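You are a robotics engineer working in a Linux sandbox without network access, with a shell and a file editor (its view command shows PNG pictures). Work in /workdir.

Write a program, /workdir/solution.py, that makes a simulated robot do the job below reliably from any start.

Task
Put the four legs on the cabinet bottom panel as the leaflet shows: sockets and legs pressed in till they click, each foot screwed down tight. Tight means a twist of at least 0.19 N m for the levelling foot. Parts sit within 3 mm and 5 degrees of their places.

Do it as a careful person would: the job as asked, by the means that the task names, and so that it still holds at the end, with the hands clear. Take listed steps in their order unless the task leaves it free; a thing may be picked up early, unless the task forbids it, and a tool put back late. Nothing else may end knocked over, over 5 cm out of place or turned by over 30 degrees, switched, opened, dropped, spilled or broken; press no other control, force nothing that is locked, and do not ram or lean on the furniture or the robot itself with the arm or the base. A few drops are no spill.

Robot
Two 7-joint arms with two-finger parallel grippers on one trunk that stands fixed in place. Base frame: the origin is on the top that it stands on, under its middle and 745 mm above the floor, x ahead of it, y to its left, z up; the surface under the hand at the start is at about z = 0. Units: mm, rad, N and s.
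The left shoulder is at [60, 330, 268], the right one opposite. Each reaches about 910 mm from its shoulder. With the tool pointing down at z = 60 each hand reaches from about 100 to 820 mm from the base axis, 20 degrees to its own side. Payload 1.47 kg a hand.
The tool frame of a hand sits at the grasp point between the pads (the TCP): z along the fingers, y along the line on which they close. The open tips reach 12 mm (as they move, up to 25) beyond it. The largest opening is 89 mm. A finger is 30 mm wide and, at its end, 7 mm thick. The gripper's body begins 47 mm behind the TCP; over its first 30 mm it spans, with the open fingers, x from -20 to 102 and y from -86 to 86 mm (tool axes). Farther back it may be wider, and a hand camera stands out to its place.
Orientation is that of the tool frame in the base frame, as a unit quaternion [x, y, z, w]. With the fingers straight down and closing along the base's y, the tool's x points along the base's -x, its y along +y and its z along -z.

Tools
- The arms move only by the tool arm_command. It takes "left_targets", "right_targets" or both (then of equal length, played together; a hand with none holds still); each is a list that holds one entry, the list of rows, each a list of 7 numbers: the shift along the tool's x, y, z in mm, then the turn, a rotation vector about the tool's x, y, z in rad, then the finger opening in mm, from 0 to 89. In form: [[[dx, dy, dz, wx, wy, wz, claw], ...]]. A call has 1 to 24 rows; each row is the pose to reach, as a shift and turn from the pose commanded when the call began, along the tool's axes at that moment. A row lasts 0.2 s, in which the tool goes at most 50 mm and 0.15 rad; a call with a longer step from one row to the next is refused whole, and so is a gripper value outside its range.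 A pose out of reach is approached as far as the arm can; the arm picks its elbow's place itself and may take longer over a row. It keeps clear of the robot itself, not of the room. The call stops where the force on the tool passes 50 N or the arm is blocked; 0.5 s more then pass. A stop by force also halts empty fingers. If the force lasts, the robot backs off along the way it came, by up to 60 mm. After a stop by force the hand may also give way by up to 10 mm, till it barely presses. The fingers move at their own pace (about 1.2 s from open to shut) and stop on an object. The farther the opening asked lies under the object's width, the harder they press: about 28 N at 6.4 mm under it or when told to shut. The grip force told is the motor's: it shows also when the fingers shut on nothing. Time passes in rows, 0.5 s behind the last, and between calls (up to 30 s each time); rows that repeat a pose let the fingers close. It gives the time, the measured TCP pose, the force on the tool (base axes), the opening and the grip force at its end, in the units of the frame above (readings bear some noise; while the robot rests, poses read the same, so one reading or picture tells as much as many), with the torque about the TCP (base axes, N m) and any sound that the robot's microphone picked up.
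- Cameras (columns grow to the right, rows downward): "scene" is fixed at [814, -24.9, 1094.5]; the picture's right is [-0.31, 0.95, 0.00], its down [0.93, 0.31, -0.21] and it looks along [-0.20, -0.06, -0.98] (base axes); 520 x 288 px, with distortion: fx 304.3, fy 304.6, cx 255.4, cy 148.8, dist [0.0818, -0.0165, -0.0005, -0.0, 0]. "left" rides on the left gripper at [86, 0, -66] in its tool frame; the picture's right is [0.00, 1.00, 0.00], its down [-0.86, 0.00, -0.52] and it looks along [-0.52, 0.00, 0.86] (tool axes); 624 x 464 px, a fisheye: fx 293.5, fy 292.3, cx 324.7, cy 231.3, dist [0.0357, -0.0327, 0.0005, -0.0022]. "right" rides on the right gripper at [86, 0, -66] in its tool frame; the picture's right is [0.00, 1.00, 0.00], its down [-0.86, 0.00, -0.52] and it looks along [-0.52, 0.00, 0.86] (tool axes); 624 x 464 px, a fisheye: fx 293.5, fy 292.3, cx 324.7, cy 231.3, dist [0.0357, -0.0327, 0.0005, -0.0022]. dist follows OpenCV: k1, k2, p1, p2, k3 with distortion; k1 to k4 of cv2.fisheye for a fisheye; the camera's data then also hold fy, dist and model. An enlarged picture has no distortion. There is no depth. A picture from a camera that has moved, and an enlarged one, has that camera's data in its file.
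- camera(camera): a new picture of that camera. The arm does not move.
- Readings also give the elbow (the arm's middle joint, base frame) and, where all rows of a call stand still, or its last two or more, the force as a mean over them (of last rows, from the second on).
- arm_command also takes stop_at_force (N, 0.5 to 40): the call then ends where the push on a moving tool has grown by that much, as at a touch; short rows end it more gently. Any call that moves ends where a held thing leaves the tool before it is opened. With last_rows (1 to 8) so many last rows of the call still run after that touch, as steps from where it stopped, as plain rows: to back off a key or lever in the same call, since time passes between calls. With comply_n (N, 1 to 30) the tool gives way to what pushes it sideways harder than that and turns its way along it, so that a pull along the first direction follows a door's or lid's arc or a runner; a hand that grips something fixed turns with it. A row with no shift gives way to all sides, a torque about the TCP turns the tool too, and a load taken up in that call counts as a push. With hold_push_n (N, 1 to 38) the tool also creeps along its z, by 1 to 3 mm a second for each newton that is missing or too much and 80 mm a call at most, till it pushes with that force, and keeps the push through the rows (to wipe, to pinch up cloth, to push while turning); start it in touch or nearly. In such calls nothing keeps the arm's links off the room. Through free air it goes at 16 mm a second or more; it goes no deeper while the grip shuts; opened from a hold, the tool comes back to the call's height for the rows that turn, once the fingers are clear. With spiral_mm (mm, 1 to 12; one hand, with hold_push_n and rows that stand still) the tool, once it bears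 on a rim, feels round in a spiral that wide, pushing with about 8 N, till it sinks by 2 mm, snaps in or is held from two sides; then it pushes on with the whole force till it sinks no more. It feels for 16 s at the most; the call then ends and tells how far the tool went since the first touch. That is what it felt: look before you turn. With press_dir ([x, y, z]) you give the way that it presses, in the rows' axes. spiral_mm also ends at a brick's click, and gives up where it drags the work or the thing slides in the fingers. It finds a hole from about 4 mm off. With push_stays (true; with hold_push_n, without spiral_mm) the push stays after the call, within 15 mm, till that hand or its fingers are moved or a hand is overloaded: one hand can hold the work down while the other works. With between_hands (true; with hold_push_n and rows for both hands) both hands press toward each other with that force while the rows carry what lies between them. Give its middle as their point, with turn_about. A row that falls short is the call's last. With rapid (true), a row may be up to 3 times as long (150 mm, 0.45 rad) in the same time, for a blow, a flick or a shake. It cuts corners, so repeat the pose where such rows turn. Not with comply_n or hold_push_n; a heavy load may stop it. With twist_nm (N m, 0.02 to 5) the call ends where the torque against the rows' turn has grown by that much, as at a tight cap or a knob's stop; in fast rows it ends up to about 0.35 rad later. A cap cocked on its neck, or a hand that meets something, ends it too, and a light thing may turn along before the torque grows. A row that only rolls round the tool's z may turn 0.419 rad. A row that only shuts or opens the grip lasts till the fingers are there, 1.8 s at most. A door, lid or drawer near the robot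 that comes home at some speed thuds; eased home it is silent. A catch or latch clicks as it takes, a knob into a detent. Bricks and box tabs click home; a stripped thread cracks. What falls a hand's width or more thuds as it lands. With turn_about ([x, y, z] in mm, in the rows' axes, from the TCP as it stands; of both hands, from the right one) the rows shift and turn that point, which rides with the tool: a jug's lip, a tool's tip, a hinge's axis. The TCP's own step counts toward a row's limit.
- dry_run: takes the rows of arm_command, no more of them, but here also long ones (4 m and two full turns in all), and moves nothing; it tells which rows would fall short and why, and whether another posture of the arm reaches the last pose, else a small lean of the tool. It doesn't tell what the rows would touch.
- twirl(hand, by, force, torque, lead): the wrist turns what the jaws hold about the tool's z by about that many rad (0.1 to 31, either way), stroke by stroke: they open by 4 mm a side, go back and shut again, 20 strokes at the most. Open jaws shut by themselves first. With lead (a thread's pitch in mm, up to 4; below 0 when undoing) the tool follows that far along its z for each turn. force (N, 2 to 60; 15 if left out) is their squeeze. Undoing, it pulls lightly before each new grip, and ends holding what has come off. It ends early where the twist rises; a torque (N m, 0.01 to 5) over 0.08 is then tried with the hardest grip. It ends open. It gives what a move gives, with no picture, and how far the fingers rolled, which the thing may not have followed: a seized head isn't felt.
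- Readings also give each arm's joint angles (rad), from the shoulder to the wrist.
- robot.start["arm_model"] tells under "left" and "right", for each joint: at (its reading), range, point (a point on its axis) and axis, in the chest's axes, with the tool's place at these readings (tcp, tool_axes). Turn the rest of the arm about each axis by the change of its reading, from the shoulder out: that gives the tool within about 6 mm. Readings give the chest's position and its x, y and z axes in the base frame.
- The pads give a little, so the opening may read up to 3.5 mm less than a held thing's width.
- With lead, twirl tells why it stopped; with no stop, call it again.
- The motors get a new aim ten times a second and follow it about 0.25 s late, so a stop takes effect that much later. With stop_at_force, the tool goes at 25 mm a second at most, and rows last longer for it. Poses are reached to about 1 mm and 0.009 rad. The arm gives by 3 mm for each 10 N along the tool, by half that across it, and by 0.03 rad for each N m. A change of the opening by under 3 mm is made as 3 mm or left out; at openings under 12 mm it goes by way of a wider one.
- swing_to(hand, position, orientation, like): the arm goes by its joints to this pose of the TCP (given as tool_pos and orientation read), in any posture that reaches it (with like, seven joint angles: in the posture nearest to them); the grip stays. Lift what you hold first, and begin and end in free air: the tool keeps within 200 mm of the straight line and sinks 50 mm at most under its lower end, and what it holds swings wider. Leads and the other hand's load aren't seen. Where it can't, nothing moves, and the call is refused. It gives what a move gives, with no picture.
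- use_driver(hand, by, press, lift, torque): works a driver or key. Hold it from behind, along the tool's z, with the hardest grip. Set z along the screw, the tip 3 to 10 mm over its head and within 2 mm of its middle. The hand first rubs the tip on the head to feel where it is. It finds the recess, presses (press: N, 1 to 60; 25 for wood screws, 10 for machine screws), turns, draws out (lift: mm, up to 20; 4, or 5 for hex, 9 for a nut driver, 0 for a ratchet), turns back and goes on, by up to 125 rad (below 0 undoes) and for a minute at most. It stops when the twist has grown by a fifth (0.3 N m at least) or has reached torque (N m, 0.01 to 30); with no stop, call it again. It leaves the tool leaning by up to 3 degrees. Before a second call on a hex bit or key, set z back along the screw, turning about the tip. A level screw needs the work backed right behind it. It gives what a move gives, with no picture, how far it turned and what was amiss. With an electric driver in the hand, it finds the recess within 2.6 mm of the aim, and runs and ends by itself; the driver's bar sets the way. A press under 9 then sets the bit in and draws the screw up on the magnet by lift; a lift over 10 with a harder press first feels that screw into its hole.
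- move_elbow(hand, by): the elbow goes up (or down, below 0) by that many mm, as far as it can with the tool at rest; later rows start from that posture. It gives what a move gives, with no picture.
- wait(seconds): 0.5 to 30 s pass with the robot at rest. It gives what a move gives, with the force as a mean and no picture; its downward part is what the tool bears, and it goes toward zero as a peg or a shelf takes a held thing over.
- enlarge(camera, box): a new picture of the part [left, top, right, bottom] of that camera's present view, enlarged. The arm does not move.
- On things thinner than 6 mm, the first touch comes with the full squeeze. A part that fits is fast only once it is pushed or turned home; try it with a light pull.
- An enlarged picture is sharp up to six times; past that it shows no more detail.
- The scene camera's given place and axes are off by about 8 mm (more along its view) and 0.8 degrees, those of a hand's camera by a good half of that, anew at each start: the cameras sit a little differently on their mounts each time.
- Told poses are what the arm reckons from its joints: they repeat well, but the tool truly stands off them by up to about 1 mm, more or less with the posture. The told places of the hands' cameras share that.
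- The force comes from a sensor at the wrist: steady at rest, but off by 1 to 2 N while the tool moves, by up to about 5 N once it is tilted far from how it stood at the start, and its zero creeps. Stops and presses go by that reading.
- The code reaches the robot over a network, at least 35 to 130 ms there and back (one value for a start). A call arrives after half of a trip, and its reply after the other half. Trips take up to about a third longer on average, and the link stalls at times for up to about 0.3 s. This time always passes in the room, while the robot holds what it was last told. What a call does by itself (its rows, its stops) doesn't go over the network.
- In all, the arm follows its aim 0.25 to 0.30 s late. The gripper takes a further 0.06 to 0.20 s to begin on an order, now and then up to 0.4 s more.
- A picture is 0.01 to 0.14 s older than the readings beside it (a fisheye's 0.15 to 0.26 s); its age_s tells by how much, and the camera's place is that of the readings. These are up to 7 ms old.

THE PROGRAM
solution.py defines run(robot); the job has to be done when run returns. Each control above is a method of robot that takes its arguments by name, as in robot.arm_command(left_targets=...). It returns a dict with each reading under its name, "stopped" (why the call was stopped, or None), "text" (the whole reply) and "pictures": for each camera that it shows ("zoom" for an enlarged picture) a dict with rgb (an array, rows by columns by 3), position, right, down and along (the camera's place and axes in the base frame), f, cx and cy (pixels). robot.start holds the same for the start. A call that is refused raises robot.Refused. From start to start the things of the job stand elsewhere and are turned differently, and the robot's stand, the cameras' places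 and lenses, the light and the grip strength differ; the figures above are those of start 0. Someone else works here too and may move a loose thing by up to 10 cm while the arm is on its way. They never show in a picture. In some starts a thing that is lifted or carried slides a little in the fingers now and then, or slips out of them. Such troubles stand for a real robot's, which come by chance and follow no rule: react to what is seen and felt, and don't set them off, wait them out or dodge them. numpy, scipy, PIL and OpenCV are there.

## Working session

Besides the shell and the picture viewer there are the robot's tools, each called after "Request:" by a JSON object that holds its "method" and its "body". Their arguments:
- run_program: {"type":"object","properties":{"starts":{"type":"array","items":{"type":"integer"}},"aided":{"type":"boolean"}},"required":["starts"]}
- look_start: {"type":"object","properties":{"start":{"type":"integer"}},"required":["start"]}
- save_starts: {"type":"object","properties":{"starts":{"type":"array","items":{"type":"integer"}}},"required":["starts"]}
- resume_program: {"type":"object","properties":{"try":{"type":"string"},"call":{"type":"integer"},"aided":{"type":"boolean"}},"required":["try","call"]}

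Start 0 reads:
time_s: 0.0
left_tool_pos: [449.0, 111.9, 250.3]
left_orientation: [0.0, 1.0, 0.0, 0.0]
left_force: [0.0, 0.0, 0.0]
left_wrist_torque: [0.0, 0.0, 0.0]
left_finger_gap: 88.8
left_gripper_force: 0.1
left_joint angles: [0.464, -0.093, 0.045, 2.079, 0.003, 1.155, -2.634]
left_elbow: [82.0, 316.9, 564.9]
right_tool_pos: [424.1, -282.0, 322.6]
right_orientation: [0.001, 1.0, -0.001, 0.001]
right_force: [0.0, 0.0, 0.0]
right_wrist_torque: [0.0, 0.0, 0.0]
right_finger_gap: 88.8
right_gripper_force: 0.1
right_joint angles: [1.492, -0.829, -0.915, 2.098, -0.627, 1.62, -2.403]
right_elbow: [86.0, -527.0, 490.2]
chest position: [0.1, -0.1, 267.9]
chest axes: [[1.0, -0.0004, 0.0], [0.0004, 1.0, 0.0], [0.0, 0.0, 1.0]]
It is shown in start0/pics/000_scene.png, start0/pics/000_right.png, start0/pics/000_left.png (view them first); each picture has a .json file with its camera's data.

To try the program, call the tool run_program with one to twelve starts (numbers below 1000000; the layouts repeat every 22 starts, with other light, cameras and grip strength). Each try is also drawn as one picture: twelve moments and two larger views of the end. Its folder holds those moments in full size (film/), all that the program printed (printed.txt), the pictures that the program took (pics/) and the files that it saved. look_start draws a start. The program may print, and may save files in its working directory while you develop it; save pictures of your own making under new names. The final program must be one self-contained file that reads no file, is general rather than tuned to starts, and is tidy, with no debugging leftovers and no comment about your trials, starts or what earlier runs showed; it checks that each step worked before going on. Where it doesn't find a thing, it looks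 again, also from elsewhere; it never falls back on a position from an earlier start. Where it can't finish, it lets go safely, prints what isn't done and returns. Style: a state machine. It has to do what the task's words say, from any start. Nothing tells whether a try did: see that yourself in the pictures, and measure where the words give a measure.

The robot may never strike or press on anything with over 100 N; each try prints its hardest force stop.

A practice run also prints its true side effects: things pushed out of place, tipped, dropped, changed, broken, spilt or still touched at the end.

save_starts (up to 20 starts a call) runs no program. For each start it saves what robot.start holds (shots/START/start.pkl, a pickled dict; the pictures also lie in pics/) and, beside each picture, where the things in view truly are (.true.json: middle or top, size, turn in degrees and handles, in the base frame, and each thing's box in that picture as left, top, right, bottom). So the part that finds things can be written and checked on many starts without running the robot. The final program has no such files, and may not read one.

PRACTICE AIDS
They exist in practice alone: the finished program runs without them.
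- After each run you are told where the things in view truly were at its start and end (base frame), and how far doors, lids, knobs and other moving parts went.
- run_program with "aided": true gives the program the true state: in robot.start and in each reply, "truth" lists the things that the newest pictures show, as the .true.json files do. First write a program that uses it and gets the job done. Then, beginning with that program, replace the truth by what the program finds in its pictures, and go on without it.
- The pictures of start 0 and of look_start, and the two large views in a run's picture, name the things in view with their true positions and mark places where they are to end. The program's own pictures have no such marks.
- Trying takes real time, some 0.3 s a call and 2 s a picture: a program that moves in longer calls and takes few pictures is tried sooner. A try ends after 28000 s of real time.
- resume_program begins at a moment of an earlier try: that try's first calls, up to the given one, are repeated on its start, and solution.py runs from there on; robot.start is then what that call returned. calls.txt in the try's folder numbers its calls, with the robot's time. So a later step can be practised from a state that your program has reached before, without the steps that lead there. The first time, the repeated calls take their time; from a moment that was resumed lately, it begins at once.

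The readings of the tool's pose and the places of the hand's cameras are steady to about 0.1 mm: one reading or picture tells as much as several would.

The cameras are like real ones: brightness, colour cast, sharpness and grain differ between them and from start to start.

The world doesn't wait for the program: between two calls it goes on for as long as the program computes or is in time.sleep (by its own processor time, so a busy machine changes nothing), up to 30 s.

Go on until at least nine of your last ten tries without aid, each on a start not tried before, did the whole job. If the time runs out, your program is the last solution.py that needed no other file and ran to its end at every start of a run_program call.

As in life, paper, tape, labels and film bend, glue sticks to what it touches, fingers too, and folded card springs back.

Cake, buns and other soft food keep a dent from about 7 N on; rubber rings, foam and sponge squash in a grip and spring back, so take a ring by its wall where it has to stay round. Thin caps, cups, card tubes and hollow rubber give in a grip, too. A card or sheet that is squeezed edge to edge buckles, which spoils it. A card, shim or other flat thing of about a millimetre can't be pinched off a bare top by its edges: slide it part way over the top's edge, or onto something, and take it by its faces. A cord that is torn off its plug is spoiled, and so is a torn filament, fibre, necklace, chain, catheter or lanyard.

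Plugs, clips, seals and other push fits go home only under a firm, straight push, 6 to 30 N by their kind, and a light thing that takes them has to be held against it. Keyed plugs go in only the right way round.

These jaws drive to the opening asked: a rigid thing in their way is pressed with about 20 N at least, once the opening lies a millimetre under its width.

```bash
cd /workdir; ls -laR . | head -100; cat start0/pics/*.json
```

```text
.:
total 16
drwxr-xr-x  4 agent agent 4096 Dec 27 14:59 .
drwxr-xr-x 22 root  root  4096 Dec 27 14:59 ..
drwxr-xr-x  2 agent agent 4096 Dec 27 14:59 pics
drwxr-xr-x  3 agent agent 4096 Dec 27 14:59 start0

./pics:
total 8
drwxr-xr-x 2 agent agent 4096 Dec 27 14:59 .
drwxr-xr-x 4 agent agent 4096 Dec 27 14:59 ..

./start0:
total 12
drwxr-xr-x 3 agent agent 4096 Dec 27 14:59 .
drwxr-xr-x 4 agent agent 4096 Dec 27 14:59 ..
drwxr-xr-x 2 agent agent 4096 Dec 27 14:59 pics

./start0/pics:
total 1036
drwxr-xr-x 2 agent agent   4096 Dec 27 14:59 .
drwxr-xr-x 3 agent agent   4096 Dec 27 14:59 ..
-rw-r--r-- 1 agent agent    269 Jan  1  1970 000_left.json
-rw-r--r-- 1 agent agent 427752 Jan  1  1970 000_left.png
-rw-r--r-- 1 agent agent    271 Jan  1  1970 000_right.json
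-rw-r--r-- 1 agent agent 404706 Jan  1  1970 000_right.png
-rw-r--r-- 1 agent agent    272 Jan  1  1970 000_scene.json
-rw-r--r-- 1 agent agent 204691 Jan  1  1970 000_scene.png
{"position": [362.7, 111.6, 316.2], "right": [-0.0009, 1.0, 0.0001], "down": [0.8556, 0.0007, 0.5177], "along": [0.5177, 0.0006, -0.8556], "f": 293.5, "cx": 324.7, "cy": 231.3, "fy": 292.3, "dist": [0.0357, -0.0327, 0.0005, -0.0022], "model": "fisheye", "age_s": 0.228}{"position": [338.0, -282.0, 388.7], "right": [0.0006, 1.0, -0.0013], "down": [0.8554, 0.0002, 0.5181], "along": [0.5181, -0.0014, -0.8554], "f": 293.5, "cx": 324.7, "cy": 231.3, "fy": 292.3, "dist": [0.0357, -0.0327, 0.0005, -0.0022], "model": "fisheye", "age_s": 0.202}{"position": [814.0, -24.9, 1094.5], "right": [-0.312, 0.9501, 0.0], "down": [0.9297, 0.3053, -0.2061], "along": [-0.1959, -0.0643, -0.9785], "f": 304.3, "cx": 255.4, "cy": 148.8, "fy": 304.6, "dist": [0.0818, -0.0165, -0.0005, -0.0, 0], "model": "radial", "age_s": 0.098}
```

View /workdir/start0/pics/000_scene.png

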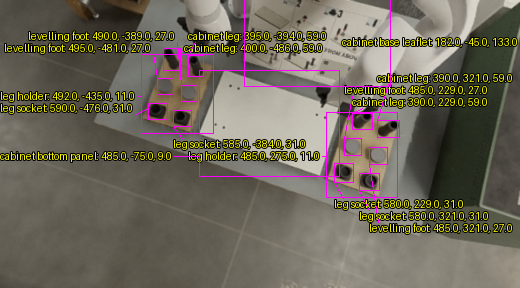

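View /workdir/start0/pics/000_right.png

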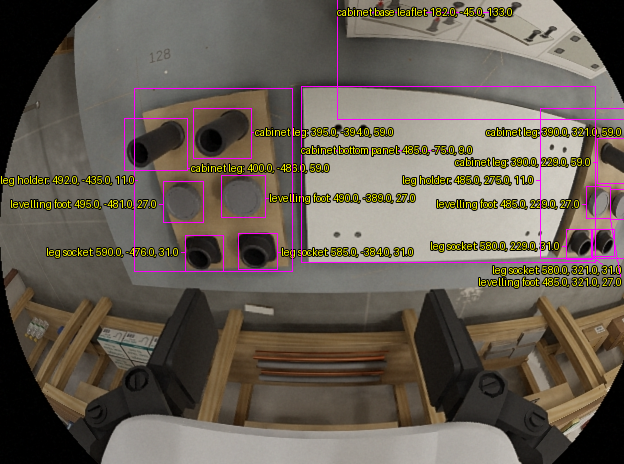

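View /workdir/start0/pics/000_left.png

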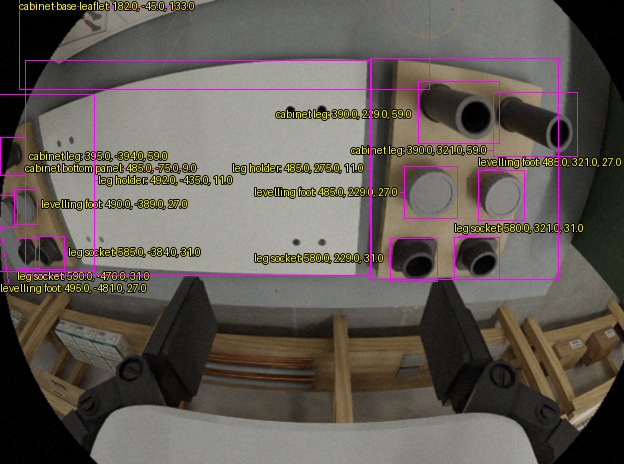

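Request:
{"method": "save_starts", "body": {"starts": [0,1,2,3,4,5,6,7,8,9,10,11]}}

```text
shots/0: start.pkl, pics/000_scene.true.json, pics/000_right.true.json, pics/000_left.true.json
shots/1: start.pkl, pics/000_scene.true.json, pics/000_right.true.json, pics/000_left.true.json
shots/2: start.pkl, pics/000_scene.true.json, pics/000_right.true.json, pics/000_left.true.json
shots/3: start.pkl, pics/000_scene.true.json, pics/000_right.true.json, pics/000_left.true.json
shots/4: start.pkl, pics/000_scene.true.json, pics/000_right.true.json, pics/000_left.true.json
shots/5: start.pkl, pics/000_scene.true.json, pics/000_right.true.json, pics/000_left.true.json
shots/6: start.pkl, pics/000_scene.true.json, pics/000_right.true.json, pics/000_left.true.json
shots/7: start.pkl, pics/000_scene.true.json, pics/000_right.true.json, pics/000_left.true.json
shots/8: start.pkl, pics/000_scene.true.json, pics/000_right.true.json, pics/000_left.true.json
shots/9: start.pkl, pics/000_scene.true.json, pics/000_right.true.json, pics/000_left.true.json
shots/10: start.pkl, pics/000_scene.true.json, pics/000_right.true.json, pics/000_left.true.json
shots/11: start.pkl, pics/000_scene.true.json, pics/000_right.true.json, pics/000_left.true.json
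```

```bash
cd /workdir; nproc; free -g; python3 -c "import cv2,scipy,numpy;print(cv2.__version__,scipy.__version__,numpy.__version__)"; python3 --version; pip list 2>/dev/null | head -50
```

```text
2
               total        used        free      shared  buff/cache   available
Mem:               3           0           3           0           0           3
Swap:              0           0           0
4.12.0 1.16.1 2.3.5
Python 3.13.15
```

Request:
{"method": "save_starts", "body": {"starts": [12,13,14,15,16,17,18,19,20,21]}}

```text
shots/12: start.pkl, pics/000_scene.true.json, pics/000_right.true.json, pics/000_left.true.json
shots/13: start.pkl, pics/000_scene.true.json, pics/000_right.true.json, pics/000_left.true.json
shots/14: start.pkl, pics/000_scene.true.json, pics/000_right.true.json, pics/000_left.true.json
shots/15: start.pkl, pics/000_scene.true.json, pics/000_right.true.json, pics/000_left.true.json
shots/16: start.pkl, pics/000_scene.true.json, pics/000_right.true.json, pics/000_left.true.json
shots/17: start.pkl, pics/000_scene.true.json, pics/000_right.true.json, pics/000_left.true.json
shots/18: start.pkl, pics/000_scene.true.json, pics/000_right.true.json, pics/000_left.true.json
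shots/19: start.pkl, pics/000_scene.true.json, pics/000_right.true.json, pics/000_left.true.json
shots/20: start.pkl, pics/000_scene.true.json, pics/000_right.true.json, pics/000_left.true.json
shots/21: start.pkl, pics/000_scene.true.json, pics/000_right.true.json, pics/000_left.true.json
```

```bash
cd /workdir; ls shots/0 shots/0/pics; cat shots/0/pics/000_scene.true.json; echo; python3 -c "
import pickle
d=pickle.load(open('shots/0/start.pkl','rb'))
for k,v in d.items():
    if k=='pictures':
        for c,p in v.items(): print(c,{a:(b if a!='rgb' else b.shape) for a,b in p.items()})
    else: print(k,':',v)
"
```

```text
shots/0:
pics
start.pkl

shots/0/pics:
000_left.json
000_left.png
000_left.true.json
000_right.json
000_right.png
000_right.true.json
000_scene.json
000_scene.png
000_scene.true.json
{"time_s": 0.0, "things": [{"name": "leg socket", "centre": [590.0, -476.0, 31.0], "size": [58.0, 52.0, 39.0], "yaw": 93.0, "tilt": 0, "foot_top_z": [11.0, 50.0], "box": [148, 103, 167, 119]}, {"name": "cabinet leg", "centre": [400.0, -486.0, 59.0], "size": [41.0, 41.0, 105.0], "yaw": 93.0, "tilt": 0, "foot_top_z": [6.0, 111.0], "box": [163, 48, 180, 70]}, {"name": "levelling foot", "centre": [495.0, -481.0, 27.0], "size": [56.0, 56.0, 42.0], "yaw": 93.0, "tilt": 0, "foot_top_z": [6.0, 49.0], "box": [157, 78, 173, 94]}, {"name": "leg socket", "centre": [585.0, -384.0, 31.0], "size": [58.0, 52.0, 39.0], "yaw": 93.0, "tilt": 0, "foot_top_z": [11.0, 50.0], "box": [173, 110, 191, 126]}, {"name": "cabinet leg", "centre": [395.0, -394.0, 59.0], "size": [41.0, 41.0, 105.0], "yaw": 93.0, "tilt": 0, "foot_top_z": [6.0, 111.0], "box": [188, 55, 203, 76]}, {"name": "levelling foot", "centre": [490.0, -389.0, 27.0], "size": [56.0, 56.0, 42.0], "yaw": 93.0, "tilt": 0, "foot_top_z":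 [6.0, 49.0], "box": [181, 85, 197, 101]}, {"name": "leg socket", "centre": [580.0, 229.0, 31.0], "size": [58.0, 52.0, 39.0], "yaw": 90.0, "tilt": 0, "foot_top_z": [11.0, 50.0], "box": [334, 163, 353, 182]}, {"name": "cabinet leg", "centre": [390.0, 229.0, 59.0], "size": [41.0, 41.0, 105.0], "yaw": 90.0, "tilt": 0, "foot_top_z": [6.0, 111.0], "box": [352, 113, 372, 129]}, {"name": "levelling foot", "centre": [485.0, 229.0, 27.0], "size": [56.0, 56.0, 42.0], "yaw": 90.0, "tilt": 0, "foot_top_z": [6.0, 49.0], "box": [344, 138, 361, 155]}, {"name": "leg socket", "centre": [580.0, 321.0, 31.0], "size": [58.0, 52.0, 39.0], "yaw": 90.0, "tilt": 0, "foot_top_z": [11.0, 50.0], "box": [359, 173, 379, 190]}, {"name": "cabinet leg", "centre": [390.0, 321.0, 59.0], "size": [41.0, 41.0, 105.0], "yaw": 90.0, "tilt": 0, "foot_top_z": [6.0, 111.0], "box": [377, 120, 399, 137]}, {"name": "levelling foot", "centre": [485.0, 321.0, 27.0], "size": [56.0, 56.0, 42.0], "yaw": 90.0, "tilt": 0, "foot_top_z": [6.0, 49.0], "box": [369, 147, 387, 164]}, {"name": "leg holder", "centre": [485.0, 275.0, 11.0], "size": [180.0, 270.0, 22.0], "yaw": 90.0, "tilt": 0, "foot_top_z": [0.0, 22.0], "box": [326, 112, 397, 197]}, {"name": "cabinet bottom panel", "centre": [485.0, -75.0, 9.0], "size": [460.0, 264.0, 18.0], "yaw": 90.0, "tilt": 0, "foot_top_z": [0.0, 18.0], "box": [199, 70, 339, 176]}, {"name": "cabinet base leaflet", "centre": [182.0, -45.0, 133.0], "size": [420.0, 193.0, 265.0], "yaw": 93.0, "tilt": 0, "foot_top_z": [0.0, 265.0], "box": [244, -2, 390, 86]}, {"name": "leg holder", "centre": [492.0, -435.0, 11.0], "size": [180.0, 270.0, 22.0], "yaw": 93.0, "tilt": 0, "foot_top_z": [0.0, 22.0], "box": [141, 54, 213, 133]}]}
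stopped : None
text : time_s: 0.0
left_tool_pos: [449.0, 111.9, 250.3]
left_orientation: [0.0, 1.0, 0.0, 0.0]
left_force: [0.0, 0.0, 0.0]
left_wrist_torque: [0.0, 0.0, 0.0]
left_finger_gap: 88.8
left_gripper_force: 0.1
left_joint angles: [0.464, -0.093, 0.045, 2.079, 0.003, 1.155, -2.634]
left_elbow: [82.0, 316.9, 564.9]
right_tool_pos: [424.1, -282.0, 322.6]
right_orientation: [0.001, 1.0, -0.001, 0.001]
right_force: [0.0, 0.0, 0.0]
right_wrist_torque: [0.0, 0.0, 0.0]
right_finger_gap: 88.8
right_gripper_force: 0.1
right_joint angles: [1.492, -0.829, -0.915, 2.098, -0.627, 1.62, -2.403]
right_elbow: [86.0, -527.0, 490.2]
chest position: [0.1, -0.1, 267.9]
chest axes: [[1.0, -0.0004, 0.0], [0.0004, 1.0, 0.0], [0.0, 0.0, 1.0]]
time_s : 0.0
left_tool_pos : [449.0, 111.9, 250.3]
left_orientation : [0.0, 1.0, 0.0, 0.0]
left_force : [0.0, 0.0, 0.0]
left_wrist_torque : [0.0, 0.0, 0.0]
left_finger_gap : 88.8
left_gripper_force : 0.1
left_joint angles : [0.464, -0.093, 0.045, 2.079, 0.003, 1.155, -2.634]
left_elbow : [82.0, 316.9, 564.9]
right_tool_pos : [424.1, -282.0, 322.6]
right_orientation : [0.001, 1.0, -0.001, 0.001]
right_force : [0.0, 0.0, 0.0]
right_wrist_torque : [0.0, 0.0, 0.0]
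right_finger_gap : 88.8
right_gripper_force : 0.1
right_joint angles : [1.492, -0.829, -0.915, 2.098, -0.627, 1.62, -2.403]
right_elbow : [86.0, -527.0, 490.2]
chest position : [0.1, -0.1, 267.9]
chest axes : [[1.0, -0.0004, 0.0], [0.0004, 1.0, 0.0], [0.0, 0.0, 1.0]]
scene {'position': array([ 814. ,  -24.9, 1094.5]), 'right': array([-0.312 ,  0.9501,  0.    ]), 'down': array([ 0.9297,  0.3053, -0.2061]), 'along': array([-0.1959, -0.0643, -0.9785]), 'f': 304.3, 'cx': 255.4, 'cy': 148.8, 'fy': 304.6, 'dist': array([ 0.0818, -0.0165, -0.0005, -0.    ,  0.    ]), 'model': 'radial', 'age_s': 0.098, 'rgb': (288, 520, 3)}
right {'position': array([ 338. , -282. ,  388.7]), 'right': array([ 6.0e-04,  1.0e+00, -1.3e-03]), 'down': array([8.554e-01, 2.000e-04, 5.181e-01]), 'along': array([ 0.5181, -0.0014, -0.8554]), 'f': 293.5, 'cx': 324.7, 'cy': 231.3, 'fy': 292.3, 'dist': array([ 0.0357, -0.0327,  0.0005, -0.0022]), 'model': 'fisheye', 'age_s': 0.202, 'rgb': (464, 624, 3)}
left {'position': array([362.7, 111.6, 316.2]), 'right': array([-9.e-04,  1.e+00,  1.e-04]), 'down': array([8.556e-01, 7.000e-04, 5.177e-01]), 'along': array([ 5.177e-01,  6.000e-04, -8.556e-01]), 'f': 293.5, 'cx': 324.7, 'cy': 231.3, 'fy': 292.3, 'dist': array([ 0.0357, -0.0327,  0.0005, -0.0022]), 'model': 'fisheye', 'age_s': 0.228, 'rgb': (464, 624, 3)}
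arm_model : {'left': {'at': [0.46461, -0.0925, 0.04451, 2.07904, 0.00401, 1.15471, -2.63335], 'range': [[-3.05433, 3.05433], [-2.02458, 2.05949], [-3.05433, 3.05433], [-0.05236, 3.15905], [-3.05433, 3.05433], [-1.65806, 3.10669], [-3.05433, 3.05433]], 'point': [[60.0, 330.0, 0.0], [60.0, 330.0, 0.0], [35.8, 342.1, 291.8], [81.5, 316.6, 296.6], [382.5, 148.9, 229.1], [382.5, 148.9, 229.1], [449.0, 112.0, 132.2]], 'axis': [[0.0, 0.0, -1.0], [0.4481, 0.894, 0.0], [0.0825, -0.0414, -0.9957], [0.4874, 0.8732, 0.0041], [-0.7996, 0.4444, 0.404], [0.4859, 0.874, 0.0005], [-0.0004, -0.0003, 1.0]], 'slides': [False, False, False, False, False, False, False], 'tcp': [449.0, 112.1, -17.6], 'tool_axes': [[-1.0, -0.0008, -0.0004], [-0.0008, 1.0, 0.0003], [0.0004, 0.0003, -1.0]]}, 'right': {'at': [1.49191, -0.82868, -0.91385, 2.09789, -0.62588, 1.61967, -2.40419], 'range': [[-3.05433, 3.05433], [-2.02458, 2.05949], [-3.05433, 3.05433], [-0.05236, 3.15905], [-3.05433, 3.05433], [-1.65806, 3.10669], [-3.05433, 3.05433]], 'point': [[60.0, -330.0, 0.0], [60.0, -330.0, 0.0], [43.0, -545.3, 198.1], [86.1, -527.0, 221.7], [367.6, -332.7, 301.3], [367.6, -332.7, 301.3], [424.0, -281.7, 204.3]], 'axis': [[0.0, 0.0, 1.0], [-0.9969, 0.0788, 0.0], [-0.0581, -0.7347, 0.6759], [-0.5666, 0.5817, 0.5836], [0.7396, 0.6712, 0.0491], [-0.672, 0.7406, -0.0018], [0.0013, -0.0012, -1.0]], 'slides': [False, False, False, False, False, False, False], 'tcp': [424.2, -281.9, 54.5], 'tool_axes': [[-1.0, 0.0006, -0.0013], [0.0006, 1.0, -0.0012], [0.0013, -0.0012, -1.0]]}}
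```

```bash
cd /workdir; python3 -c "
import pickle,json
for s in range(22):
    d=pickle.load(open(f'shots/{s}/start.pkl','rb'))
    t=json.load(open(f'shots/{s}/pics/000_scene.true.json'))
    print('==',s,d['left_tool_pos'],d['right_tool_pos'],d['left_orientation'],d['right_orientation'],d['chest position'],d['pictures']['scene']['position'],d['pictures']['scene']['rgb'].shape,d['pictures']['left']['rgb'].shape)
    seen=set()
    for x in t['things']:
        n=x['name']
        if n in('leg holder','cabinet bottom panel','cabinet base leaflet') or n not in seen: print('   ',n,x['centre'],x['size'],x['yaw'],x['tilt'],x['foot_top_z'])
        seen.add(n)
"
python3 -c "
import cv2,numpy as np
ims=[cv2.imread(f'/workdir/shots/{s}/pics/000_scene.png') for s in range(12)]
ims=[cv2.resize(i,(520,288)) for i in ims]
cv2.imwrite('/workdir/pics/sc.png',np.vstack([np.hstack(ims[i*3:i*3+3]) for i in range(4)]))
"
```

```text
== 0 [449.0, 111.9, 250.3] [424.1, -282.0, 322.6] [0.0, 1.0, 0.0, 0.0] [0.001, 1.0, -0.001, 0.001] [0.1, -0.1, 267.9] [ 814.   -24.9 1094.5] (288, 520, 3) (464, 624, 3)
    leg socket [590.0, -476.0, 31.0] [58.0, 52.0, 39.0] 93.0 0 [11.0, 50.0]
    cabinet leg [400.0, -486.0, 59.0] [41.0, 41.0, 105.0] 93.0 0 [6.0, 111.0]
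    levelling foot [495.0, -481.0, 27.0] [56.0, 56.0, 42.0] 93.0 0 [6.0, 49.0]
    leg holder [485.0, 275.0, 11.0] [180.0, 270.0, 22.0] 90.0 0 [0.0, 22.0]
    cabinet bottom panel [485.0, -75.0, 9.0] [460.0, 264.0, 18.0] 90.0 0 [0.0, 18.0]
    cabinet base leaflet [182.0, -45.0, 133.0] [420.0, 193.0, 265.0] 93.0 0 [0.0, 265.0]
    leg holder [492.0, -435.0, 11.0] [180.0, 270.0, 22.0] 93.0 0 [0.0, 22.0]
== 1 [389.4, 43.5, 322.4] [469.2, -469.2, 295.4] [0.0, 1.0, 0.0, 0.0] [0.0, 1.0, 0.0, 0.0] [0.0, -0.1, 268.1] [ 757.9 -446.  1066.7] (288, 520, 3) (464, 624, 3)
    leg socket [590.0, -578.0, 31.0] [58.0, 52.0, 39.0] 93.0 0 [11.0, 50.0]
    cabinet leg [400.0, -588.0, 59.0] [41.0, 41.0, 105.0] 93.0 0 [6.0, 111.0]
    levelling foot [495.0, -583.0, 27.0] [56.0, 56.0, 42.0] 93.0 0 [6.0, 49.0]
    leg holder [492.0, -537.0, 11.0] [180.0, 270.0, 22.0] 93.0 0 [0.0, 22.0]
    cabinet base leaflet [190.0, -64.0, 133.0] [420.0, 193.0, 265.0] 92.0 0 [0.0, 265.0]
    leg holder [481.0, 184.0, 11.0] [180.0, 270.0, 22.0] 93.0 0 [0.0, 22.0]
    cabinet bottom panel [485.0, -175.0, 9.0] [460.0, 264.0, 18.0] 90.0 0 [0.0, 18.0]
== 2 [438.7, 146.4, 281.3] [407.0, -219.7, 255.3] [0.0, 1.0, 0.0, 0.0] [0.0, 1.0, 0.0, 0.001] [-0.2, 0.0, 268.1] [ 797.7  -78.2 1105.6] (288, 520, 3) (464, 624, 3)
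    leg socket [580.0, -471.0, 31.0] [58.0, 52.0, 39.0] 90.0 0 [11.0, 50.0]
    cabinet leg [390.0, -471.0, 59.0] [41.0, 41.0, 105.0] 90.0 0 [6.0, 111.0]
    levelling foot [485.0, -471.0, 27.0] [56.0, 56.0, 42.0] 90.0 0 [6.0, 49.0]
    cabinet bottom panel [485.0, -75.0, 9.0] [460.0, 264.0, 18.0] 90.0 0 [0.0, 18.0]
    leg holder [485.0, 275.0, 11.0] [180.0, 270.0, 22.0] 90.0 0 [0.0, 22.0]
    cabinet base leaflet [201.0, -48.0, 133.0] [420.0, 193.0, 265.0] 85.0 0 [0.0, 265.0]
    leg holder [485.0, -425.0, 11.0] [180.0, 270.0, 22.0] 90.0 0 [0.0, 22.0]
== 3 [437.9, 149.8, 291.0] [390.2, -249.2, 349.8] [0.001, 1.0, 0.0, 0.0] [0.001, 1.0, 0.0, 0.001] [0.1, -0.1, 268.1] [ 804.5 -165.3 1099.1] (288, 520, 3) (464, 624, 3)
    leg socket [580.0, -471.0, 31.0] [58.0, 52.0, 39.0] 90.0 0 [11.0, 50.0]
    cabinet leg [390.0, -471.0, 59.0] [41.0, 41.0, 105.0] 90.0 0 [6.0, 111.0]
    levelling foot [485.0, -471.0, 27.0] [56.0, 56.0, 42.0] 90.0 0 [6.0, 49.0]
    leg holder [485.0, 275.0, 11.0] [180.0, 270.0, 22.0] 90.0 0 [0.0, 22.0]
    cabinet bottom panel [485.0, -75.0, 9.0] [460.0, 264.0, 18.0] 90.0 0 [0.0, 18.0]
    cabinet base leaflet [196.0, -58.0, 133.0] [420.0, 193.0, 265.0] 85.0 0 [0.0, 265.0]
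    leg holder [485.0, -425.0, 11.0] [180.0, 270.0, 22.0] 90.0 0 [0.0, 22.0]
== 4 [377.7, 102.1, 337.9] [333.1, -204.6, 350.3] [0.002, 1.0, 0.0, 0.001] [-0.001, 1.0, 0.0, 0.001] [-0.0, -0.0, 268.1] [ 977.1 -202.3 1405.8] (288, 520, 3) (464, 624, 3)
    leg socket [580.0, -471.0, 31.0] [58.0, 52.0, 39.0] 90.0 0 [11.0, 50.0]
    cabinet leg [390.0, -471.0, 59.0] [41.0, 41.0, 105.0] 90.0 0 [6.0, 111.0]
    levelling foot [485.0, -471.0, 27.0] [56.0, 56.0, 42.0] 90.0 0 [6.0, 49.0]
    cabinet base leaflet [192.0, -38.0, 133.0] [420.0, 193.0, 265.0] 87.0 0 [0.0, 265.0]
    cabinet bottom panel [485.0, -75.0, 9.0] [460.0, 264.0, 18.0] 90.0 0 [0.0, 18.0]
    leg holder [477.0, 287.0, 11.0] [180.0, 270.0, 22.0] 91.0 0 [0.0, 22.0]
    leg holder [485.0, -425.0, 11.0] [180.0, 270.0, 22.0] 90.0 0 [0.0, 22.0]
== 5 [437.6, 149.7, 252.4] [377.6, -267.0, 308.4] [0.001, 1.0, 0.0, -0.001] [0.0, 1.0, 0.0, 0.002] [0.0, 0.0, 268.1] [ 893.4  -93.4 1055.4] (288, 520, 3) (464, 624, 3)
    leg socket [580.0, -471.0, 31.0] [58.0, 52.0, 39.0] 90.0 0 [11.0, 50.0]
    cabinet leg [390.0, -471.0, 59.0] [41.0, 41.0, 105.0] 90.0 0 [6.0, 111.0]
    levelling foot [485.0, -471.0, 27.0] [56.0, 56.0, 42.0] 90.0 0 [6.0, 49.0]
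    leg holder [463.0, 289.0, 11.0] [180.0, 270.0, 22.0] 87.0 0 [0.0, 22.0]
    cabinet bottom panel [485.0, -75.0, 9.0] [460.0, 264.0, 18.0] 90.0 0 [0.0, 18.0]
    cabinet base leaflet [189.0, -37.0, 133.0] [420.0, 193.0, 265.0] 91.0 0 [0.0, 265.0]
    leg holder [485.0, -425.0, 11.0] [180.0, 270.0, 22.0] 90.0 0 [0.0, 22.0]
== 6 [382.5, 84.3, 311.0] [404.9, -224.2, 316.1] [0.0, 1.0, 0.001, 0.0] [0.001, 1.0, 0.0, 0.0] [-0.0, -0.0, 267.9] [ 908.5   14.2 1456.1] (288, 520, 3) (464, 624, 3)
    leg socket [589.0, -478.0, 31.0] [58.0, 52.0, 39.0] 96.0 0 [11.0, 50.0]
    cabinet leg [400.0, -496.0, 59.0] [41.0, 41.0, 105.0] 96.0 0 [6.0, 111.0]
    levelling foot [494.0, -487.0, 27.0] [56.0, 56.0, 42.0] 96.0 0 [6.0, 49.0]
    cabinet base leaflet [193.0, -24.0, 133.0] [420.0, 193.0, 265.0] 81.0 0 [0.0, 265.0]
    cabinet bottom panel [485.0, -75.0, 9.0] [460.0, 264.0, 18.0] 90.0 0 [0.0, 18.0]
    leg holder [485.0, 284.0, 11.0] [180.0, 270.0, 22.0] 87.0 0 [0.0, 22.0]
    leg holder [490.0, -441.0, 11.0] [180.0, 270.0, 22.0] 96.0 0 [0.0, 22.0]
== 7 [448.5, 113.4, 273.9] [416.8, -201.1, 288.4] [0.001, 1.0, 0.0, 0.0] [0.001, 1.0, 0.0, 0.0] [-0.0, -0.1, 268.0] [ 830.8 -144.4 1081.2] (288, 520, 3) (464, 624, 3)
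    leg socket [587.0, -473.0, 31.0] [58.0, 52.0, 39.0] 91.0 0 [11.0, 50.0]
    cabinet leg [397.0, -476.0, 59.0] [41.0, 41.0, 105.0] 91.0 0 [6.0, 111.0]
    levelling foot [492.0, -475.0, 27.0] [56.0, 56.0, 42.0] 91.0 0 [6.0, 49.0]
    cabinet bottom panel [485.0, -75.0, 9.0] [460.0, 264.0, 18.0] 90.0 0 [0.0, 18.0]
    leg holder [475.0, 286.0, 11.0] [180.0, 270.0, 22.0] 89.0 0 [0.0, 22.0]
    cabinet base leaflet [182.0, -46.0, 133.0] [420.0, 193.0, 265.0] 92.0 0 [0.0, 265.0]
    leg holder [491.0, -429.0, 11.0] [180.0, 270.0, 22.0] 91.0 0 [0.0, 22.0]
== 8 [506.3, 68.6, 349.7] [455.4, -407.6, 291.3] [0.001, 1.0, 0.0, 0.0] [0.001, 1.0, 0.0, 0.0] [0.1, 0.1, 268.0] [ 827.8 -142.3 1095. ] (288, 520, 3) (464, 624, 3)
    leg socket [582.0, -595.0, 31.0] [58.0, 52.0, 39.0] 84.0 0 [11.0, 50.0]
    cabinet leg [393.0, -575.0, 59.0] [41.0, 41.0, 105.0] 84.0 0 [6.0, 111.0]
    levelling foot [487.0, -585.0, 27.0] [56.0, 56.0, 42.0] 84.0 0 [6.0, 49.0]
    leg holder [492.0, -540.0, 11.0] [180.0, 270.0, 22.0] 84.0 0 [0.0, 22.0]
    leg holder [486.0, 187.0, 11.0] [180.0, 270.0, 22.0] 86.0 0 [0.0, 22.0]
    cabinet bottom panel [485.0, -175.0, 9.0] [460.0, 264.0, 18.0] 90.0 0 [0.0, 18.0]
    cabinet base leaflet [196.0, -52.0, 133.0] [420.0, 193.0, 265.0] 89.0 0 [0.0, 265.0]
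== 9 [375.3, 111.3, 341.0] [418.2, -198.4, 282.3] [0.001, 1.0, 0.001, 0.0] [0.001, 1.0, 0.0, 0.0] [-0.0, -0.0, 268.0] [ 902.4  -29.7 1067.6] (288, 520, 3) (464, 624, 3)
    leg socket [580.0, -471.0, 31.0] [58.0, 52.0, 39.0] 90.0 0 [11.0, 50.0]
    cabinet leg [390.0, -471.0, 59.0] [41.0, 41.0, 105.0] 90.0 0 [6.0, 111.0]
    levelling foot [485.0, -471.0, 27.0] [56.0, 56.0, 42.0] 90.0 0 [6.0, 49.0]
    cabinet bottom panel [485.0, -75.0, 9.0] [460.0, 264.0, 18.0] 90.0 0 [0.0, 18.0]
    cabinet base leaflet [183.0, -50.0, 133.0] [420.0, 193.0, 265.0] 87.0 0 [0.0, 265.0]
    leg holder [485.0, -425.0, 11.0] [180.0, 270.0, 22.0] 90.0 0 [0.0, 22.0]
    leg holder [490.0, 283.0, 11.0] [180.0, 270.0, 22.0] 89.0 0 [0.0, 22.0]
== 10 [450.3, 107.0, 265.2] [395.1, -241.0, 313.8] [0.001, 1.0, 0.0, 0.0] [0.001, 1.0, 0.0, 0.001] [0.2, 0.0, 268.0] [929.3 470.4 863.3] (288, 520, 3) (464, 624, 3)
    leg socket [580.0, -471.0, 31.0] [58.0, 52.0, 39.0] 90.0 0 [11.0, 50.0]
    cabinet leg [390.0, -471.0, 59.0] [41.0, 41.0, 105.0] 90.0 0 [6.0, 111.0]
    levelling foot [485.0, -471.0, 27.0] [56.0, 56.0, 42.0] 90.0 0 [6.0, 49.0]
    leg holder [472.0, 278.0, 11.0] [180.0, 270.0, 22.0] 90.0 0 [0.0, 22.0]
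    cabinet bottom panel [485.0, -75.0, 9.0] [460.0, 264.0, 18.0] 90.0 0 [0.0, 18.0]
    cabinet base leaflet [186.0, -41.0, 133.0] [420.0, 193.0, 265.0] 95.0 0 [0.0, 265.0]
    leg holder [485.0, -425.0, 11.0] [180.0, 270.0, 22.0] 90.0 0 [0.0, 22.0]
== 11 [423.7, 185.8, 310.3] [419.9, -194.7, 294.2] [0.0, 1.0, 0.0, 0.0] [0.0, 1.0, 0.0, 0.0] [0.2, 0.1, 267.9] [ 958.3  200.9 1428.2] (288, 520, 3) (464, 624, 3)
    leg socket [580.0, -371.0, 31.0] [58.0, 52.0, 39.0] 90.0 0 [11.0, 50.0]
    cabinet leg [390.0, -371.0, 59.0] [41.0, 41.0, 105.0] 90.0 0 [6.0, 111.0]
    levelling foot [485.0, -371.0, 27.0] [56.0, 56.0, 42.0] 90.0 0 [6.0, 49.0]
    leg holder [485.0, -325.0, 11.0] [180.0, 270.0, 22.0] 90.0 0 [0.0, 22.0]
    cabinet bottom panel [485.0, 25.0, 9.0] [460.0, 264.0, 18.0] 90.0 0 [0.0, 18.0]
    cabinet base leaflet [190.0, -16.0, 133.0] [420.0, 193.0, 265.0] 80.0 0 [0.0, 265.0]
    leg holder [467.0, 385.0, 11.0] [180.0, 270.0, 22.0] 85.0 0 [0.0, 22.0]
== 12 [440.6, 140.8, 282.6] [388.7, -250.9, 335.1] [0.001, 1.0, 0.0, 0.0] [0.001, 1.0, 0.0, 0.0] [-0.2, 0.0, 268.0] [ 929.1  -25.  1044.7] (288, 520, 3) (464, 624, 3)
    leg socket [580.0, -471.0, 31.0] [58.0, 52.0, 39.0] 90.0 0 [11.0, 50.0]
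    cabinet leg [390.0, -471.0, 59.0] [41.0, 41.0, 105.0] 90.0 0 [6.0, 111.0]
    levelling foot [485.0, -471.0, 27.0] [56.0, 56.0, 42.0] 90.0 0 [6.0, 49.0]
    cabinet base leaflet [233.0, -185.0, 133.0] [420.0, 193.0, 265.0] 91.0 0 [0.0, 265.0]
    leg holder [487.0, 286.0, 11.0] [180.0, 270.0, 22.0] 86.0 0 [0.0, 22.0]
    cabinet bottom panel [485.0, -75.0, 9.0] [460.0, 264.0, 18.0] 90.0 0 [0.0, 18.0]
    leg holder [485.0, -425.0, 11.0] [180.0, 270.0, 22.0] 90.0 0 [0.0, 22.0]
== 13 [355.5, 164.5, 345.6] [436.4, -155.5, 253.5] [0.0, 1.0, 0.0, 0.0] [0.0, 1.0, 0.0, 0.0] [0.1, 0.1, 267.8] [ 930.4  119.9 1053.8] (288, 520, 3) (464, 624, 3)
    leg socket [569.0, -398.0, 31.0] [58.0, 52.0, 39.0] 84.0 0 [11.0, 50.0]
    cabinet leg [380.0, -378.0, 59.0] [41.0, 41.0, 105.0] 84.0 0 [6.0, 111.0]
    levelling foot [475.0, -388.0, 27.0] [56.0, 56.0, 42.0] 84.0 0 [6.0, 49.0]
    cabinet base leaflet [196.0, -67.0, 133.0] [420.0, 193.0, 265.0] 92.0 0 [0.0, 265.0]
    cabinet bottom panel [485.0, 25.0, 9.0] [460.0, 264.0, 18.0] 90.0 0 [0.0, 18.0]
    leg holder [480.0, -342.0, 11.0] [180.0, 270.0, 22.0] 84.0 0 [0.0, 22.0]
    leg holder [487.0, 384.0, 11.0] [180.0, 270.0, 22.0] 86.0 0 [0.0, 22.0]
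== 14 [389.6, 44.5, 312.2] [427.2, -364.5, 253.2] [0.0, 1.0, 0.0, 0.001] [0.001, 1.0, 0.0, 0.001] [0.1, -0.0, 268.0] [ 897.4   30.7 1058. ] (288, 520, 3) (464, 624, 3)
    leg socket [580.0, -521.0, 31.0] [58.0, 52.0, 39.0] 90.0 0 [11.0, 50.0]
    cabinet leg [390.0, -521.0, 59.0] [41.0, 41.0, 105.0] 90.0 0 [6.0, 111.0]
    levelling foot [485.0, -521.0, 27.0] [56.0, 56.0, 42.0] 90.0 0 [6.0, 49.0]
    leg holder [485.0, -475.0, 11.0] [180.0, 270.0, 22.0] 90.0 0 [0.0, 22.0]
    cabinet base leaflet [179.0, -33.0, 133.0] [420.0, 193.0, 265.0] 87.0 0 [0.0, 265.0]
    cabinet bottom panel [485.0, -125.0, 9.0] [460.0, 264.0, 18.0] 90.0 0 [0.0, 18.0]
    leg holder [480.0, 235.0, 11.0] [180.0, 270.0, 22.0] 89.0 0 [0.0, 22.0]
== 15 [381.5, 89.0, 308.8] [406.2, -284.5, 276.3] [0.0, 1.0, 0.0, 0.0] [0.0, 1.0, 0.0, 0.0] [0.1, 0.0, 268.1] [ 832.7 -241.9 1073.9] (288, 520, 3) (464, 624, 3)
    leg socket [586.0, -486.0, 31.0] [58.0, 52.0, 39.0] 89.0 0 [11.0, 50.0]
    cabinet leg [396.0, -484.0, 59.0] [41.0, 41.0, 105.0] 89.0 0 [6.0, 111.0]
    levelling foot [491.0, -485.0, 27.0] [56.0, 56.0, 42.0] 89.0 0 [6.0, 49.0]
    leg holder [491.0, -439.0, 11.0] [180.0, 270.0, 22.0] 89.0 0 [0.0, 22.0]
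    cabinet base leaflet [191.0, -63.0, 133.0] [420.0, 193.0, 265.0] 89.0 0 [0.0, 265.0]
    cabinet bottom panel [485.0, -75.0, 9.0] [460.0, 264.0, 18.0] 90.0 0 [0.0, 18.0]
    leg holder [485.0, 275.0, 11.0] [180.0, 270.0, 22.0] 90.0 0 [0.0, 22.0]
== 16 [376.4, 107.1, 311.2] [385.4, -256.2, 308.7] [0.001, 1.0, 0.0, 0.0] [0.0, 1.0, 0.0, 0.001] [0.0, 0.1, 267.8] [ 872.8  -57.4 1079. ] (288, 520, 3) (464, 624, 3)
    leg socket [591.0, -474.0, 31.0] [58.0, 52.0, 39.0] 90.0 0 [11.0, 50.0]
    cabinet leg [401.0, -476.0, 59.0] [41.0, 41.0, 105.0] 90.0 0 [6.0, 111.0]
    levelling foot [496.0, -475.0, 27.0] [56.0, 56.0, 42.0] 90.0 0 [6.0, 49.0]
    cabinet base leaflet [187.0, -38.0, 133.0] [420.0, 193.0, 265.0] 94.0 0 [0.0, 265.0]
    leg holder [495.0, -429.0, 11.0] [180.0, 270.0, 22.0] 90.0 0 [0.0, 22.0]
    leg holder [477.0, 285.0, 11.0] [180.0, 270.0, 22.0] 89.0 0 [0.0, 22.0]
    cabinet bottom panel [485.0, -75.0, 9.0] [460.0, 264.0, 18.0] 90.0 0 [0.0, 18.0]
== 17 [377.2, 103.2, 323.9] [445.2, -290.6, 275.8] [0.003, 1.0, 0.0, 0.001] [0.001, 1.0, 0.0, 0.0] [0.1, -0.1, 268.1] [ 971.9 -280.5 1378.9] (288, 520, 3) (464, 624, 3)
    leg socket [580.0, -471.0, 31.0] [58.0, 52.0, 39.0] 90.0 0 [11.0, 50.0]
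    cabinet leg [390.0, -471.0, 59.0] [41.0, 41.0, 105.0] 90.0 0 [6.0, 111.0]
    levelling foot [485.0, -471.0, 27.0] [56.0, 56.0, 42.0] 90.0 0 [6.0, 49.0]
    cabinet base leaflet [226.0, -202.0, 133.0] [420.0, 193.0, 265.0] 92.0 0 [0.0, 265.0]
    leg holder [485.0, -425.0, 11.0] [180.0, 270.0, 22.0] 90.0 0 [0.0, 22.0]
    cabinet bottom panel [485.0, -75.0, 9.0] [460.0, 264.0, 18.0] 90.0 0 [0.0, 18.0]
    leg holder [454.0, 289.0, 11.0] [180.0, 270.0, 22.0] 89.0 0 [0.0, 22.0]
== 18 [473.8, 250.9, 241.8] [360.1, -152.6, 318.6] [0.0, 1.0, 0.0, 0.0] [0.002, 1.0, -0.001, -0.002] [0.1, 0.0, 268.0] [ 726.6 -545.5  909.5] (288, 520, 3) (464, 624, 3)
    leg socket [580.0, -371.0, 31.0] [58.0, 52.0, 39.0] 90.0 0 [11.0, 50.0]
    cabinet leg [390.0, -371.0, 59.0] [41.0, 41.0, 105.0] 90.0 0 [6.0, 111.0]
    levelling foot [485.0, -371.0, 27.0] [56.0, 56.0, 42.0] 90.0 0 [6.0, 49.0]
    leg holder [471.0, 381.0, 11.0] [180.0, 270.0, 22.0] 92.0 0 [0.0, 22.0]
    cabinet base leaflet [183.0, -32.0, 133.0] [420.0, 193.0, 265.0] 89.0 0 [0.0, 265.0]
    cabinet bottom panel [485.0, 25.0, 9.0] [460.0, 264.0, 18.0] 90.0 0 [0.0, 18.0]
    leg holder [485.0, -325.0, 11.0] [180.0, 270.0, 22.0] 90.0 0 [0.0, 22.0]
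== 19 [386.4, 64.8, 290.4] [398.4, -233.4, 294.3] [0.0, 1.0, 0.0, 0.0] [0.0, 1.0, 0.0, 0.0] [-0.0, -0.0, 268.0] [ 933.5 -802.5  735.5] (288, 520, 3) (464, 624, 3)
    leg socket [578.0, -537.0, 31.0] [58.0, 52.0, 39.0] 88.0 0 [11.0, 50.0]
    cabinet leg [388.0, -530.0, 59.0] [41.0, 41.0, 105.0] 88.0 0 [6.0, 111.0]
    levelling foot [483.0, -534.0, 27.0] [56.0, 56.0, 42.0] 88.0 0 [6.0, 49.0]
    cabinet base leaflet [191.0, -52.0, 133.0] [420.0, 193.0, 265.0] 87.0 0 [0.0, 265.0]
    cabinet bottom panel [485.0, -125.0, 9.0] [460.0, 264.0, 18.0] 90.0 0 [0.0, 18.0]
    leg holder [464.0, 233.0, 11.0] [180.0, 270.0, 22.0] 91.0 0 [0.0, 22.0]
    leg holder [485.0, -488.0, 11.0] [180.0, 270.0, 22.0] 88.0 0 [0.0, 22.0]
== 20 [358.7, 158.1, 327.7] [433.6, -161.8, 294.4] [0.0, 1.0, 0.0, 0.0] [0.002, 1.0, 0.001, 0.0] [-0.1, 0.1, 268.1] [ 753.4  152.8 1097. ] (288, 520, 3) (464, 624, 3)
    leg socket [579.0, -375.0, 31.0] [58.0, 52.0, 39.0] 91.0 0 [11.0, 50.0]
    cabinet leg [389.0, -378.0, 59.0] [41.0, 41.0, 105.0] 91.0 0 [6.0, 111.0]
    levelling foot [484.0, -376.0, 27.0] [56.0, 56.0, 42.0] 91.0 0 [6.0, 49.0]
    leg holder [483.0, -330.0, 11.0] [180.0, 270.0, 22.0] 91.0 0 [0.0, 22.0]
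    cabinet base leaflet [192.0, -27.0, 133.0] [420.0, 193.0, 265.0] 92.0 0 [0.0, 265.0]
    cabinet bottom panel [485.0, 25.0, 9.0] [460.0, 264.0, 18.0] 90.0 0 [0.0, 18.0]
    leg holder [483.0, 388.0, 11.0] [180.0, 270.0, 22.0] 85.0 0 [0.0, 22.0]
== 21 [455.0, 85.1, 251.6] [468.9, -313.2, 269.8] [0.0, 1.0, 0.0, 0.0] [0.001, 1.0, 0.0, 0.0] [-0.1, 0.0, 267.9] [ 753.6 -199.1 1110.4] (288, 520, 3) (464, 624, 3)
    leg socket [580.0, -471.0, 31.0] [58.0, 52.0, 39.0] 90.0 0 [11.0, 50.0]
    cabinet leg [390.0, -471.0, 59.0] [41.0, 41.0, 105.0] 90.0 0 [6.0, 111.0]
    levelling foot [485.0, -471.0, 27.0] [56.0, 56.0, 42.0] 90.0 0 [6.0, 49.0]
    leg holder [485.0, -425.0, 11.0] [180.0, 270.0, 22.0] 90.0 0 [0.0, 22.0]
    cabinet bottom panel [485.0, -75.0, 9.0] [460.0, 264.0, 18.0] 90.0 0 [0.0, 18.0]
    leg holder [485.0, 275.0, 11.0] [180.0, 270.0, 22.0] 90.0 0 [0.0, 22.0]
    cabinet base leaflet [180.0, -43.0, 133.0] [420.0, 193.0, 265.0] 85.0 0 [0.0, 265.0]
```

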